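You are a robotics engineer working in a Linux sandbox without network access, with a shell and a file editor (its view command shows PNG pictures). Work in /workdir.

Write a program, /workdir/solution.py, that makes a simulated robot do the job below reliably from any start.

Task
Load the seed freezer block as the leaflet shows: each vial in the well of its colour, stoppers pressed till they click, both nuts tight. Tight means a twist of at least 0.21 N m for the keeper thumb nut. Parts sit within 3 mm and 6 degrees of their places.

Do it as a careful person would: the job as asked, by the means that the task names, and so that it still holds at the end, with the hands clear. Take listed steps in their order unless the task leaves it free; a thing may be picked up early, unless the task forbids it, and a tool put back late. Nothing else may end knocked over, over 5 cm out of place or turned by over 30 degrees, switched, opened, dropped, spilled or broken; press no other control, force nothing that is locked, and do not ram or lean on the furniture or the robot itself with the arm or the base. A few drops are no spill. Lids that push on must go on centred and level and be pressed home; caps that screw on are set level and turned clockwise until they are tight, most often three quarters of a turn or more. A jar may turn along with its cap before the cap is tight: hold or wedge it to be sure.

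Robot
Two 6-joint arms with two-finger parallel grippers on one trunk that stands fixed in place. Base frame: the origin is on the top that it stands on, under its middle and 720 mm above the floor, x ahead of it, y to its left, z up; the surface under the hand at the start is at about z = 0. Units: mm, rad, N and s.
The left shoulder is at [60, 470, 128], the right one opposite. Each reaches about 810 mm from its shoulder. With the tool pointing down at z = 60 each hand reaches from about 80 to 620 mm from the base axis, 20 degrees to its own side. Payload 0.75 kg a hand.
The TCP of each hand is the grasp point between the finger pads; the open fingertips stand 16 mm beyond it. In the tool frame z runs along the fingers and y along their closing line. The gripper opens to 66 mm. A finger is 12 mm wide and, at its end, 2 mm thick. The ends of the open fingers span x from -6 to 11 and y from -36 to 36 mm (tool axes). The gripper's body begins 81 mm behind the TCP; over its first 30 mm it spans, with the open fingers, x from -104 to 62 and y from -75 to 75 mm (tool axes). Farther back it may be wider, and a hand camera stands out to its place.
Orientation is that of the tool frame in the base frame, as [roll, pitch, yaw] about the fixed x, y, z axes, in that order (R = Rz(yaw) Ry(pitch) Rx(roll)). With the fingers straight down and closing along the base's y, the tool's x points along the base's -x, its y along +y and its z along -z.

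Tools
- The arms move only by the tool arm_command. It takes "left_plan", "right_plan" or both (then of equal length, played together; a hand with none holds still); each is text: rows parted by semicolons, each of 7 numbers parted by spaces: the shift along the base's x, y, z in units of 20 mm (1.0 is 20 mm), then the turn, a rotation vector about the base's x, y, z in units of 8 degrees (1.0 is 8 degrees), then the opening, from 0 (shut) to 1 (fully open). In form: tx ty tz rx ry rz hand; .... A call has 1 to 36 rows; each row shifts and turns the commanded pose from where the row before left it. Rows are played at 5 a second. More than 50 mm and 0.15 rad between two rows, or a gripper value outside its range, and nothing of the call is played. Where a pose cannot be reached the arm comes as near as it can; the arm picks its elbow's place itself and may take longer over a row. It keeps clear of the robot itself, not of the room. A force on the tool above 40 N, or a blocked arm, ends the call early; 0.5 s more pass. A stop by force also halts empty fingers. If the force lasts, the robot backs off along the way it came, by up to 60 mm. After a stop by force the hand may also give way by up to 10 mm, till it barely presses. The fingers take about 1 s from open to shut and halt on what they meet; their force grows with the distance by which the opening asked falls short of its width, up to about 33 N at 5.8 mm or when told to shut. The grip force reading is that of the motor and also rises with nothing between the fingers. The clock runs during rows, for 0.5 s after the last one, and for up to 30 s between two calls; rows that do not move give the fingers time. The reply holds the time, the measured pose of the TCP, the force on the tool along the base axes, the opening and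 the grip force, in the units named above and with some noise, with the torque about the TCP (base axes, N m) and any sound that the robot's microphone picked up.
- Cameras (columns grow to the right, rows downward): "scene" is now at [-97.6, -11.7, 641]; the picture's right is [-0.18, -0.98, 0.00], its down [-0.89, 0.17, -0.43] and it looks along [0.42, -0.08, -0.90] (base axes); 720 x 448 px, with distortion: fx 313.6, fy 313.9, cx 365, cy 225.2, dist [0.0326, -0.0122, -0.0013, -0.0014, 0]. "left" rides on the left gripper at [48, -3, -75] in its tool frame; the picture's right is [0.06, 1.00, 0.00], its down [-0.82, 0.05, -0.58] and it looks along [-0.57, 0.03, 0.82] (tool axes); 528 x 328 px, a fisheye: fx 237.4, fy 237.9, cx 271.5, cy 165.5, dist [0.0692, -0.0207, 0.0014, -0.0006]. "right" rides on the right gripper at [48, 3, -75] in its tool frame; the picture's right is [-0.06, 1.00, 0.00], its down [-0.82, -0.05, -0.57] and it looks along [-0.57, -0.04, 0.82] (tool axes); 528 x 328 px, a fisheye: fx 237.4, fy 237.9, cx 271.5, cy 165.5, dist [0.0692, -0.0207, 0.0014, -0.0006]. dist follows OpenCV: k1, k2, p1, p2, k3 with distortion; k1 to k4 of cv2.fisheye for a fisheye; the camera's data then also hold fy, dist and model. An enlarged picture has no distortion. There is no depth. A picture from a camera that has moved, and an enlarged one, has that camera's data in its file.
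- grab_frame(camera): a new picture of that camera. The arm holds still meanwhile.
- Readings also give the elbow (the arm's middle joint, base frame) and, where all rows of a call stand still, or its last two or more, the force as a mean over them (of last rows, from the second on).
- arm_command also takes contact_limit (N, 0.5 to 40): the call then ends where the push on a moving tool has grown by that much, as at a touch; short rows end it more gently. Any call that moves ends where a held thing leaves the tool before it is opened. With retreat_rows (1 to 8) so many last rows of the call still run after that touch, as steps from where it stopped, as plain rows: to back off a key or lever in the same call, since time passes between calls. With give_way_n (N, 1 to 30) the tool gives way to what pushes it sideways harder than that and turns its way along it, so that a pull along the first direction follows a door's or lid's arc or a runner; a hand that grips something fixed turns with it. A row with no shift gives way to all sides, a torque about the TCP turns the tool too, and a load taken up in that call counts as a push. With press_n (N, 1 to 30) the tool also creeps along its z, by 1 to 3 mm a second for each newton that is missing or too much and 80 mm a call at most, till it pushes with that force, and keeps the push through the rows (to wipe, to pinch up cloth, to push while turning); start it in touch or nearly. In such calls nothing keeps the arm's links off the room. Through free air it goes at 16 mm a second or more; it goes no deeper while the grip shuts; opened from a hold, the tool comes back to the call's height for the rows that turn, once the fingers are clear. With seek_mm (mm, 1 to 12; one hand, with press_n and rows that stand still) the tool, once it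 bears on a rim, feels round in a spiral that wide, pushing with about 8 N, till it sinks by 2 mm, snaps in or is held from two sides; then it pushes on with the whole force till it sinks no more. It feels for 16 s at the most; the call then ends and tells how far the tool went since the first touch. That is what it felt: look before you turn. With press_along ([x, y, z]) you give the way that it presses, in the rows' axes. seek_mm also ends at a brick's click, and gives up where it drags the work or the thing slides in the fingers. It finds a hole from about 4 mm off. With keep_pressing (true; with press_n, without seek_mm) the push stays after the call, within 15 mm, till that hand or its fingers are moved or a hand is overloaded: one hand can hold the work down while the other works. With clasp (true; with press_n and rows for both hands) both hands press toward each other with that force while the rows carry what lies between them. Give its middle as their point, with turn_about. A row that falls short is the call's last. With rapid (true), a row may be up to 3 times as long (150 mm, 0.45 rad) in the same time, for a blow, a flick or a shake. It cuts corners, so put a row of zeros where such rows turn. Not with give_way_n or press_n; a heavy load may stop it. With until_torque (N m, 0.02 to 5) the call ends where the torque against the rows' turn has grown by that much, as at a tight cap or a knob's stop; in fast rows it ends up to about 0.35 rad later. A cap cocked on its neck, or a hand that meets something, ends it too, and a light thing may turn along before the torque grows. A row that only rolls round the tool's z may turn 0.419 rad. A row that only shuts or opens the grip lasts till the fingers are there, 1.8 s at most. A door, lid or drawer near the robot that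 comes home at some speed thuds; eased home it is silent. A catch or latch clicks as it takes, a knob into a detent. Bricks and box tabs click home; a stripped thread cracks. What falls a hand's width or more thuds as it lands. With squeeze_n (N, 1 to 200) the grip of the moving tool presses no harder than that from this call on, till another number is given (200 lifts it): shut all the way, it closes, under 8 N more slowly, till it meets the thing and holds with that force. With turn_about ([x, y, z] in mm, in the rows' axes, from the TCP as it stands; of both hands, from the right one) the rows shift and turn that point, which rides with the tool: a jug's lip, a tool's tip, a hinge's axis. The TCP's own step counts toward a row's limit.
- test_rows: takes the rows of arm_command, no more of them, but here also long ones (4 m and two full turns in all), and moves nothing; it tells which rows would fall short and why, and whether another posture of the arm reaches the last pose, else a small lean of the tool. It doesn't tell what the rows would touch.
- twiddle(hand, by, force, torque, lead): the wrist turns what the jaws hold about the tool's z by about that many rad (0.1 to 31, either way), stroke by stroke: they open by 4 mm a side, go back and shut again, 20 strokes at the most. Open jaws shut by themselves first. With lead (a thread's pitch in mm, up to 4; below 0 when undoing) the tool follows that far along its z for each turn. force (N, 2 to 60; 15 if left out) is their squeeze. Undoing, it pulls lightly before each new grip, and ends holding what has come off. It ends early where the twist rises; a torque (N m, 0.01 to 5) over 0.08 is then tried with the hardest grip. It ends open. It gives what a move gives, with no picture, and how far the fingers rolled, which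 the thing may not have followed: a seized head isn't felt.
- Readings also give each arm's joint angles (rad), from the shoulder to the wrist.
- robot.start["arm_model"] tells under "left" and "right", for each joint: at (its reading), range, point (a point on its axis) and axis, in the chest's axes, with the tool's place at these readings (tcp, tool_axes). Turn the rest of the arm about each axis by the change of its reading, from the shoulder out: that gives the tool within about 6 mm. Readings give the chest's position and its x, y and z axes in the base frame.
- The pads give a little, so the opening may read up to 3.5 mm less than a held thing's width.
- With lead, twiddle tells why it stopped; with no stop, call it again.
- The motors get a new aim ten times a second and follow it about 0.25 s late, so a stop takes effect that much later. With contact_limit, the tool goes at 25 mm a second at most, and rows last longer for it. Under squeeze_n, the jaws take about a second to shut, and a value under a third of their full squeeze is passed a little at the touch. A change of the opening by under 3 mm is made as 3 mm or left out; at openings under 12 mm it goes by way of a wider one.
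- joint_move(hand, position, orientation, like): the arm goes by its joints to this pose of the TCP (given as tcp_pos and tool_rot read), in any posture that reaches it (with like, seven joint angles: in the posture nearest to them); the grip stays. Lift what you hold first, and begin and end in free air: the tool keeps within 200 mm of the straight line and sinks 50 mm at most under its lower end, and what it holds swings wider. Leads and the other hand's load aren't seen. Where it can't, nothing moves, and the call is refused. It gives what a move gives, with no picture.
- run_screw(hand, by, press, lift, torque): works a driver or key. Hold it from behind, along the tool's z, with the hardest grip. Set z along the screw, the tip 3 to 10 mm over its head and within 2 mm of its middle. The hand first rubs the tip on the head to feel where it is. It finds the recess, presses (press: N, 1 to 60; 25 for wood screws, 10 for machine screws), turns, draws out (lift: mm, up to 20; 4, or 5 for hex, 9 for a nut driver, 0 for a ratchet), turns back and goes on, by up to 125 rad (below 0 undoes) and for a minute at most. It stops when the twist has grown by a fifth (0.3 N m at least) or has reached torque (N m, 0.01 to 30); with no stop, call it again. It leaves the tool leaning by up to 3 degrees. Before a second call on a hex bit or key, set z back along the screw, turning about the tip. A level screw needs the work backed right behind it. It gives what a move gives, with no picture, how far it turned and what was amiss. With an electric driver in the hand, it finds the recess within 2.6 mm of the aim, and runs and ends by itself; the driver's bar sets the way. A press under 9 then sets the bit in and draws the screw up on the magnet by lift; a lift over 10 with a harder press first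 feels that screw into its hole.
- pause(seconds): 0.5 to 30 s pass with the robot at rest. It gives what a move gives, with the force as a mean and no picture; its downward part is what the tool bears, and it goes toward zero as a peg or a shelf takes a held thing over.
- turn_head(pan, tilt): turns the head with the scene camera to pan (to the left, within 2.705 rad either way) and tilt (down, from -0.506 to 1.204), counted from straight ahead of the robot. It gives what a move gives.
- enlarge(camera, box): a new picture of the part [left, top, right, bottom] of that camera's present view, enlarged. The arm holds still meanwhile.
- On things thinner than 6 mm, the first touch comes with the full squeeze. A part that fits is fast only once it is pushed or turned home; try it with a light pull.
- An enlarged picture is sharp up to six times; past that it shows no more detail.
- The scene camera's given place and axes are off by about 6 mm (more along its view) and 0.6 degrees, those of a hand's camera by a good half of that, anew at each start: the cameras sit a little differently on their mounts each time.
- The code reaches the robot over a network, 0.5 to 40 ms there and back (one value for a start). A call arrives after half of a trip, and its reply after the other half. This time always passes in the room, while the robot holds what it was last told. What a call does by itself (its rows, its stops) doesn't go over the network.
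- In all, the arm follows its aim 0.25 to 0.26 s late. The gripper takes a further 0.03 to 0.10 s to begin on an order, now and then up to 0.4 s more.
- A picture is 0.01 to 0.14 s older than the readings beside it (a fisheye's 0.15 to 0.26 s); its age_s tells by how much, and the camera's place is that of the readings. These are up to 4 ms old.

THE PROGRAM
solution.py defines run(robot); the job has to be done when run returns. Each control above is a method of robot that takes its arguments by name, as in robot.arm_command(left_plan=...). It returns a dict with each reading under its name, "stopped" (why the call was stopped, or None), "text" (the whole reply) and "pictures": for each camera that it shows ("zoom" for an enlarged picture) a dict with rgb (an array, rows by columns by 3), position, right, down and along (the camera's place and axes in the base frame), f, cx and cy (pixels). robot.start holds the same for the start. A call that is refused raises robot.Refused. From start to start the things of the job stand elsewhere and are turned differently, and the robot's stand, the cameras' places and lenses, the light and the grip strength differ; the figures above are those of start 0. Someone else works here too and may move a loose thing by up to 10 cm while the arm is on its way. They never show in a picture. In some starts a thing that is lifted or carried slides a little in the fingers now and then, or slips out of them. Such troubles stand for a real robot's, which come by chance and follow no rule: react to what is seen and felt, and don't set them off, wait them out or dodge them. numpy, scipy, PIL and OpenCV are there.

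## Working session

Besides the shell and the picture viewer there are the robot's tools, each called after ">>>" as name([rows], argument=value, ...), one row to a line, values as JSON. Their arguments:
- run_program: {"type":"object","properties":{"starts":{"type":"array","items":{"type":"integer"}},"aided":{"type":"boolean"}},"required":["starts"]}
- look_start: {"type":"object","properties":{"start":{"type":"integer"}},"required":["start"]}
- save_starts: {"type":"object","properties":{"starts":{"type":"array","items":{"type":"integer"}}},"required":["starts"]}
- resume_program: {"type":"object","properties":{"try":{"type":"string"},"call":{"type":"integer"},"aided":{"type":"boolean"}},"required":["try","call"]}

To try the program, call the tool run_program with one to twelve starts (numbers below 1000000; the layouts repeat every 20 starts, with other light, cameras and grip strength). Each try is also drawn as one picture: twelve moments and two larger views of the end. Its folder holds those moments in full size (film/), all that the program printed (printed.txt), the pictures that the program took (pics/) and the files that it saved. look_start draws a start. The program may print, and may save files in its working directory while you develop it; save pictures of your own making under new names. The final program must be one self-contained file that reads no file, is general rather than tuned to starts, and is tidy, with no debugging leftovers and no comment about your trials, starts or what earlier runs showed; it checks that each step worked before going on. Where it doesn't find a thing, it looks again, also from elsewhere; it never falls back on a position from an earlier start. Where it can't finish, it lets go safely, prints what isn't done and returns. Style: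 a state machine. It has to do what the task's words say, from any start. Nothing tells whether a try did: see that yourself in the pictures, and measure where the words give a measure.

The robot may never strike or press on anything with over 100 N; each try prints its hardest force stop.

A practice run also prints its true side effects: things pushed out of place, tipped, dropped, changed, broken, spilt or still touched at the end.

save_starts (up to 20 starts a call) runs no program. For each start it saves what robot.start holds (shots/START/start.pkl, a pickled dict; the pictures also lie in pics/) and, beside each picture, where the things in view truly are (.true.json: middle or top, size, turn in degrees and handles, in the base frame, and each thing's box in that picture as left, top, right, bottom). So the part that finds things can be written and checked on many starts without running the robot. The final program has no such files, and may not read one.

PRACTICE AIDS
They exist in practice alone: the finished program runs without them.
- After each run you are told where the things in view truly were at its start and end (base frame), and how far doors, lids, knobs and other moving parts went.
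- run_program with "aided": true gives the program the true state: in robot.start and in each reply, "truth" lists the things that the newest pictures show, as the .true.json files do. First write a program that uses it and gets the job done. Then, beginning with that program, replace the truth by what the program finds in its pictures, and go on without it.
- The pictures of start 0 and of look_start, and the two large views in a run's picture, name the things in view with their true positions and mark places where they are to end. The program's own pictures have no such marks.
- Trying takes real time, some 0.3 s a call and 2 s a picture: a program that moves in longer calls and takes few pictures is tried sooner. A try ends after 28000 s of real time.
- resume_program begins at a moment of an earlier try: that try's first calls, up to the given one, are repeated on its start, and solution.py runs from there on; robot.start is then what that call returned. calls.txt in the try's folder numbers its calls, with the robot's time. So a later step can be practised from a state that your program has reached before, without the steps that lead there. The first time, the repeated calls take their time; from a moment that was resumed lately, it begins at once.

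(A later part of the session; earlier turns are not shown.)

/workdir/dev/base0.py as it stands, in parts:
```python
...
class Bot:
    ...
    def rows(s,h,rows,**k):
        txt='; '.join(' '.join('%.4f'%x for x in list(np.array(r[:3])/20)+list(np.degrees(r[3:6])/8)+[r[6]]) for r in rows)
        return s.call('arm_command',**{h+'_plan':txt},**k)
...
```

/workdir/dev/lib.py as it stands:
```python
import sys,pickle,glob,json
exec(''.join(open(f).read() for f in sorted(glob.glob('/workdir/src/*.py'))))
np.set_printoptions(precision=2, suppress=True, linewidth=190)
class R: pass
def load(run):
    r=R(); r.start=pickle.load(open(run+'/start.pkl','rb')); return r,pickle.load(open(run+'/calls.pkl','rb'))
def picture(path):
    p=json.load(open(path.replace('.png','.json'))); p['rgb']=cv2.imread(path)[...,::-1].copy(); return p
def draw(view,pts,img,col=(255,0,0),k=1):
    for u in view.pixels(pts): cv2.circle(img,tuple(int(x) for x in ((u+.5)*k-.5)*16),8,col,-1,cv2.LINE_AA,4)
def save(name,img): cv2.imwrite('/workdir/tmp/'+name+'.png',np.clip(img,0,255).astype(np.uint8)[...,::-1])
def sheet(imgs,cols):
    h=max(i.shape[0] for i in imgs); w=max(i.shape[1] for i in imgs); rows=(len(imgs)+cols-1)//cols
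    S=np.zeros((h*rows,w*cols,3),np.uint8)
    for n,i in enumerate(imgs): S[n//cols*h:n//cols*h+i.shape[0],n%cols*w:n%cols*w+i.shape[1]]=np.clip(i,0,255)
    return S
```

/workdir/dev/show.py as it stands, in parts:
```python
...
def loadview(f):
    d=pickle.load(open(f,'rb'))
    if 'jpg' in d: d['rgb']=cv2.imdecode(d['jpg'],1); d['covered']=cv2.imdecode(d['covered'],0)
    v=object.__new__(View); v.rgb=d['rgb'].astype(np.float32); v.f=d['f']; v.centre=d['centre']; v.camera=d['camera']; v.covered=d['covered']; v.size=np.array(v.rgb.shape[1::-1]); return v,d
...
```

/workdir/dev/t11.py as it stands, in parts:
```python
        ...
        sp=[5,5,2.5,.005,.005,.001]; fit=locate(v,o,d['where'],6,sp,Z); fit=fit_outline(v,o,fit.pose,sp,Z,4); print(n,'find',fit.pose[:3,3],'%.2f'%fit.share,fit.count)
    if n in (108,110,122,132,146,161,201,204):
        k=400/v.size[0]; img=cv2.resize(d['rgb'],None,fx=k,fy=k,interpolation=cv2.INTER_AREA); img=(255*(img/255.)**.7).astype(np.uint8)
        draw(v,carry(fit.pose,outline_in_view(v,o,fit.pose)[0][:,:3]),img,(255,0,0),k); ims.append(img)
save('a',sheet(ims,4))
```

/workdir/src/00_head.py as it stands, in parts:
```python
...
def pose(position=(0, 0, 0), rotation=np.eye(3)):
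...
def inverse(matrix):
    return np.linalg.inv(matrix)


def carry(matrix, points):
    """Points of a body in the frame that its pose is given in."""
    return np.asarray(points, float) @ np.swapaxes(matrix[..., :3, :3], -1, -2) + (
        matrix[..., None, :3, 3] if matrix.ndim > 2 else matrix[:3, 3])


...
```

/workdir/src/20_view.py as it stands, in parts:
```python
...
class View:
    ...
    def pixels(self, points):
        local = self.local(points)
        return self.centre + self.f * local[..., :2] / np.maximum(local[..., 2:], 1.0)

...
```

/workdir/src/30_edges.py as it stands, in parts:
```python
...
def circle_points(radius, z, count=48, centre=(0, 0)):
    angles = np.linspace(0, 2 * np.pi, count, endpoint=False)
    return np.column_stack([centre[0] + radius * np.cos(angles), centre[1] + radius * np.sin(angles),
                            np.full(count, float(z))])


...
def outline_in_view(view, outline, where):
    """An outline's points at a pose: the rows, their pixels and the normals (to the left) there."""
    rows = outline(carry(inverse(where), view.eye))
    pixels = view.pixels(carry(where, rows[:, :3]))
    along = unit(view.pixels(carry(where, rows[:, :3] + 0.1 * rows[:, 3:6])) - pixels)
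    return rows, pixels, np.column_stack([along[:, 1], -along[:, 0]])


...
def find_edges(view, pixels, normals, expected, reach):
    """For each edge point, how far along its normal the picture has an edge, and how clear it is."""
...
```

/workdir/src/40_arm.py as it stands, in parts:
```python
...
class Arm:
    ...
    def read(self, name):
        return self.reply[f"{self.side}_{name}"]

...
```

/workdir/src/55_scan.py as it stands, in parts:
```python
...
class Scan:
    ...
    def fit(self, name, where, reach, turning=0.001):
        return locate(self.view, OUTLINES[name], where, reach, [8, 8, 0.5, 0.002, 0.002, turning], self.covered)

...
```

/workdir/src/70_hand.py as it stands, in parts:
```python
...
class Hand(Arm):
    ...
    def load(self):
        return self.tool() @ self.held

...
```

View /workdir/tmp/a.png

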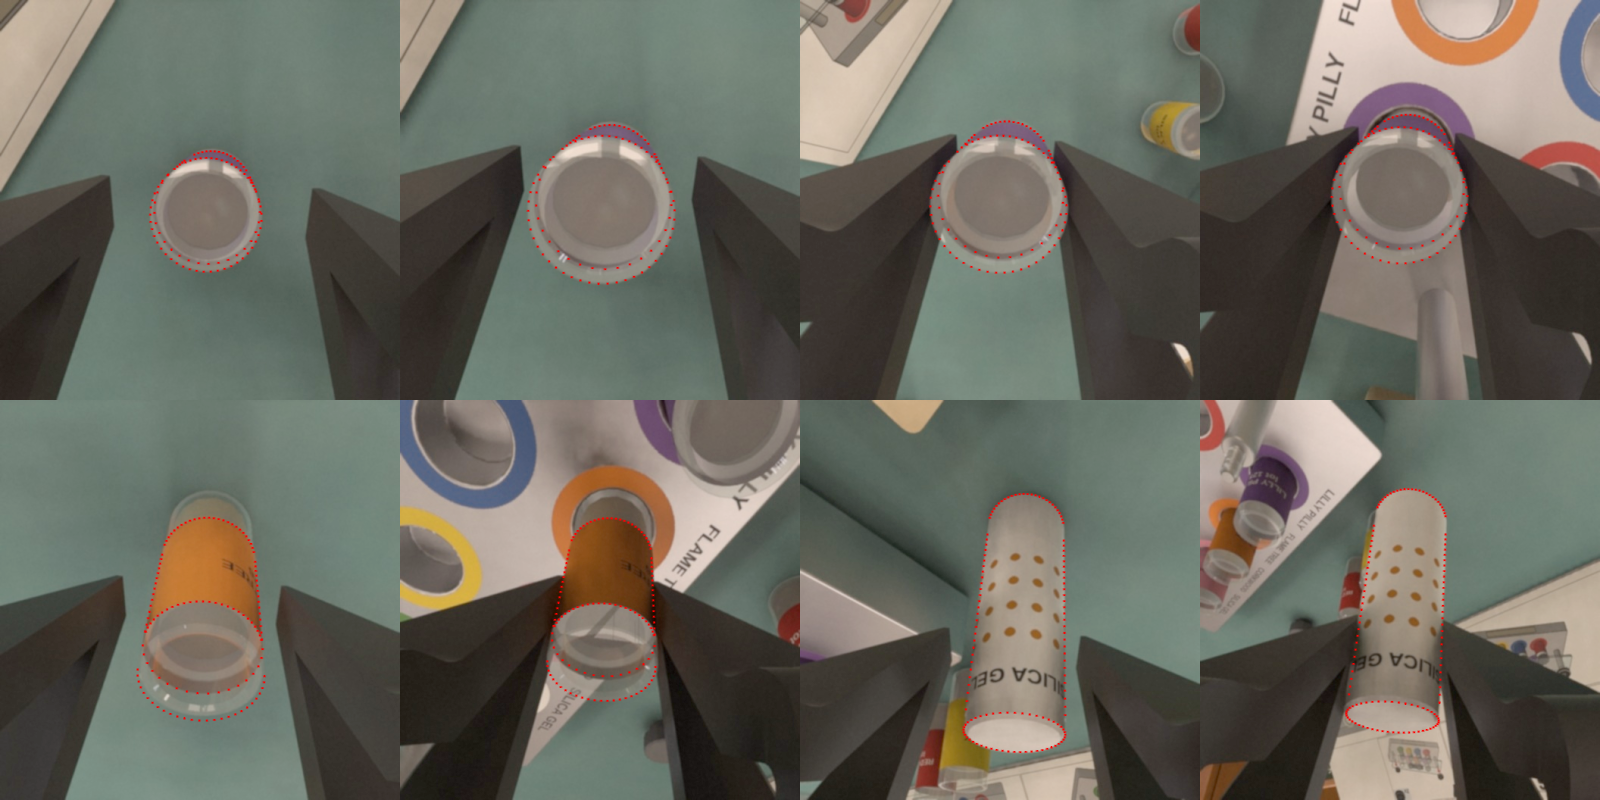

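```bash
cd /workdir && cat > dev/t12.py <<'E'
exec(open('/workdir/dev/show.py').read().split("if __name__")[0])
R='/workdir/runs/026_start3/'
ims=[]
for f in ('v_0146_find','v_0173_find','v_0116_find'):
    v,d=loadview(R+f+'.pkl'); W=d['fit']
    if '116' in f: W=pose((531.45,92.35,-.4))
    ctr=v.pixels(carry(W,(0,0,46))); r=int(v.size[0]*.33); k=800/(2*r)
    M=np.array([[k,0,k*(r*.66-ctr[0])],[0,k,k*(r-ctr[1])]]); im=cv2.warpAffine(np.clip(300*(d['rgb']/255.)**.8,0,255).astype(np.uint8),M,(530,800),flags=cv2.INTER_CUBIC)
    for rr,z,col in ((12,0,(0,255,0)),(12.1,18,(0,255,255)),(12.1,54,(0,0,255)),(12,62,(255,0,0)),(12,60,(255,0,255))):
        for u in v.pixels(carry(W,circle_points(rr,z,24)))@M[:,:2].T+M[:,2]: cv2.circle(im,tuple(int(x) for x in u),1,col,-1)
    ims.append(im); print(v.size,v.f,carry(inverse(W),v.eye))
save('a',sheet(ims,3))
E
python3 dev/t12.py; python3 -c "
import json,glob
for f in glob.glob('/workdir/shots/3/pics/*scene.true.json'):
    L=json.load(open(f)); L=L if isinstance(L,list) else L['things']
    for t in L[:16]: print({k:t[k] for k in t if k in('name','centre','size')})"
```

```text
[528 528] 588.0 [ 34.86 -46.96 123.27]
[528 528] 552.5 [-27.6   72.07 105.68]
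[528 528] 684.9 [  5.07 -15.95 141.8 ]
{'name': 'seed freezer block', 'centre': [352.0, -22.0, 50.0], 'size': [254.0, 116.0, 99.0]}
{'name': 'seed vial', 'centre': [467.0, 6.0, 31.0], 'size': [24.0, 24.0, 62.0]}
{'name': 'seed vial', 'centre': [215.0, 108.0, 31.0], 'size': [24.0, 24.0, 62.0]}
{'name': 'seed vial', 'centre': [452.0, 54.0, 31.0], 'size': [24.0, 24.0, 62.0]}
{'name': 'seed vial', 'centre': [480.0, 313.0, 31.0], 'size': [24.0, 24.0, 62.0]}
{'name': 'seed vial', 'centre': [533.0, 92.0, 31.0], 'size': [24.0, 24.0, 62.0]}
{'name': 'seed vial', 'centre': [342.0, 412.0, 31.0], 'size': [24.0, 24.0, 62.0]}
{'name': 'seed vial', 'centre': [463.0, 103.0, 31.0], 'size': [24.0, 24.0, 62.0]}
{'name': 'silica gel cartridge', 'centre': [401.0, 142.0, 36.0], 'size': [24.0, 24.0, 72.0]}
{'name': 'keeper plate', 'centre': [453.0, -438.0, 12.0], 'size': [254.0, 78.0, 23.0]}
{'name': 'stopper', 'centre': [97.0, -317.0, 10.0], 'size': [26.0, 26.0, 19.0]}
{'name': 'stopper', 'centre': [154.0, -210.0, 10.0], 'size': [26.0, 26.0, 19.0]}
{'name': 'stopper', 'centre': [476.0, -104.0, 10.0], 'size': [26.0, 26.0, 19.0]}
{'name': 'stopper', 'centre': [325.0, -311.0, 10.0], 'size': [26.0, 26.0, 19.0]}
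{'name': 'stopper', 'centre': [203.0, -328.0, 10.0], 'size': [26.0, 26.0, 19.0]}
{'name': 'stopper', 'centre': [250.0, -131.0, 10.0], 'size': [26.0, 26.0, 19.0]}
```

View /workdir/tmp/a.png

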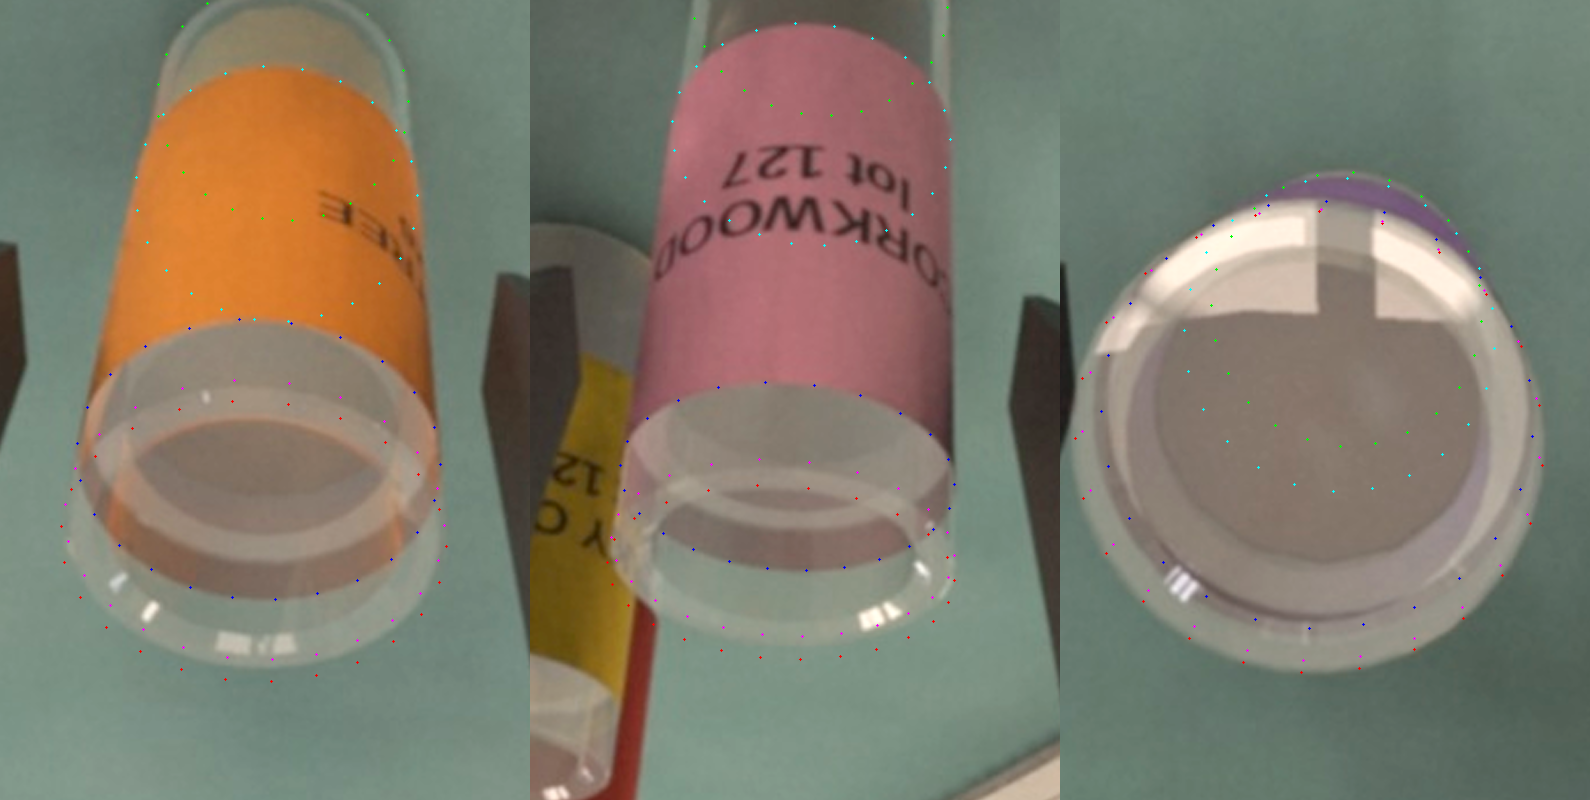

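```bash
cd /workdir && for sp in "19.0, 55.0" "19.5, 55.5" "19.0, 55.5" "20.0, 55.5"; do sed -i "s/^LABEL_SPAN = .*/LABEL_SPAN = ($sp)/" src/00_head.py; echo $sp; python3 dev/t11.py | awk '{printf "%s ", $0; if (NR%1==0) printf "\n"}' | python3 -c "
import sys,re
L=[l for l in sys.stdin if int(l.split()[0])<194]
print(' '.join(re.findall(r'\] (\d\.\d\d) ',l)[-1] for l in L)); print([l.split(']')[0].split()[-1] for l in L if 'find' in l])"; done
```

```text
19.0, 55.0
0.77 0.84 0.82 0.73 0.74 0.77 0.76 0.80 0.79 0.88 0.91 0.83 0.77 0.67 0.66 0.69 0.87 0.88 0.75 0.70 0.68 0.44 0.83
['0.19', '-0.19', '0.07', '-4.55', '10.09', '0.13', '0.44', '10.19', '-0.19', '-0.05', '9.76']
19.5, 55.5
0.75 0.87 0.80 0.72 0.81 0.78 0.78 0.82 0.81 0.94 0.91 0.85 0.79 0.68 0.66 0.75 0.93 0.87 0.76 0.72 0.69 0.50 0.83
['0.14', '-0.2', '0.05', '-4.99', '9.87', '0.38', '0.55', '9.67', '0.23', '0.03', '9.81']
19.0, 55.5
0.75 0.85 0.80 0.90 0.82 0.78 0.79 0.81 0.80 0.93 0.92 0.85 0.80 0.69 0.64 0.76 0.90 0.87 0.76 0.72 0.71 0.47 0.84
['0.15', '-0.21', '0.05', '-0.03', '9.88', '0.32', '0.49', '9.49', '0.03', '-0.08', '9.66']
20.0, 55.5
0.74 0.87 0.79 0.71 0.81 0.77 0.79 0.81 0.81 0.92 0.92 0.86 0.78 0.71 0.67 0.75 0.92 0.86 0.77 0.74 0.68 0.47 0.80
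['0.16', '-0.2', '0.05', '-5.01', '9.88', '0.44', '0.64', '9.71', '0.42', '0.12', '9.98']
```

```bash
cd /workdir && sed -i "s/^LABEL_SPAN = .*/LABEL_SPAN = (19.4, 55.4)/" src/00_head.py && python3 - <<'E'
s=open('/workdir/dev/t11.py').read()
s=s.replace("if n in (108,110,122,132,146,161,201,204):","if n in (119,132,155,161,178,181,189,204):")
s=s.replace("draw(v,carry(fit.pose,outline_in_view(v,o,fit.pose)[0][:,:3]),img,(255,0,0),k); ims.append(img)","rows,px,nn=outline_in_view(v,o,fit.pose); off,st=find_edges(v,px,nn,rows[:,6:],1.5); ok=(st>.035)&(np.abs(off)<2); P=carry(fit.pose,rows[:,:3]); draw(v,P[ok],img,(0,255,0),k); draw(v,P[~ok],img,(255,0,0),k); ims.append(img)")
open('/workdir/dev/t11.py','w').write(s)
E
python3 dev/t11.py | grep load
```

```text
122 load [ 2.56 -0.24  2.81] tilt 16.8 roll -0.1 [521.24 101.75 127.34] 0.80 [79, 80, 80]
124 load [ 2.55 -0.26  2.73] tilt 16.9 roll -0.1 [374.67  46.23 124.7 ] 0.78 [77, 77, 61]
127 load [ 2.56 -0.22  2.57] tilt 17.2 roll -0.2 [374.05  47.55  48.1 ] 0.78 [76, 79, 58]
132 load [ 2.65 -0.26  2.5 ] tilt 17.4 roll -0.3 [375.    46.3   19.12] 0.83 [83, 53, 35]
149 load [ 2.28 -0.25  7.39] tilt -8.3 roll -0.4 [338.54 412.56 123.63] 0.84 [107, 108, 107]
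152 load [ 2.24 -0.26  7.53] tilt -8.4 roll -0.5 [370.24   7.8  127.05] 0.78 [98, 100, 85]
155 load [ 2.28 -0.28  7.48] tilt -8.4 roll -0.8 [373.68  -1.73  32.37] 0.69 [86, 89, 75]
161 load [ 2.02 -0.2   7.11] tilt -12.2 roll 0.1 [374.16   0.64  27.71] 0.65 [62, 66, 84]
176 load [ 3.24 -0.19  7.7 ] tilt -24.2 roll -0.5 [459.96 102.14 116.53] 0.78 [103, 106, 104]
178 load [ 3.16 -0.22  7.82] tilt -24.4 roll -0.4 [374.91 -46.86 128.33] 0.72 [95, 95, 85]
181 load [ 3.13 -0.26  7.92] tilt -24.2 roll -0.2 [374.85 -45.57  45.5 ] 0.69 [91, 93, 79]
189 load [ 3.   -0.19  7.96] tilt -25.2 roll -0.1 [374.02 -45.36  16.53] 0.47 [66, 50, 65]
204 load [ 0.12 -0.24  6.23] tilt -31.7 roll -1.3 [397.66 139.37 121.97] 0.71 [86, 86, 95]
```

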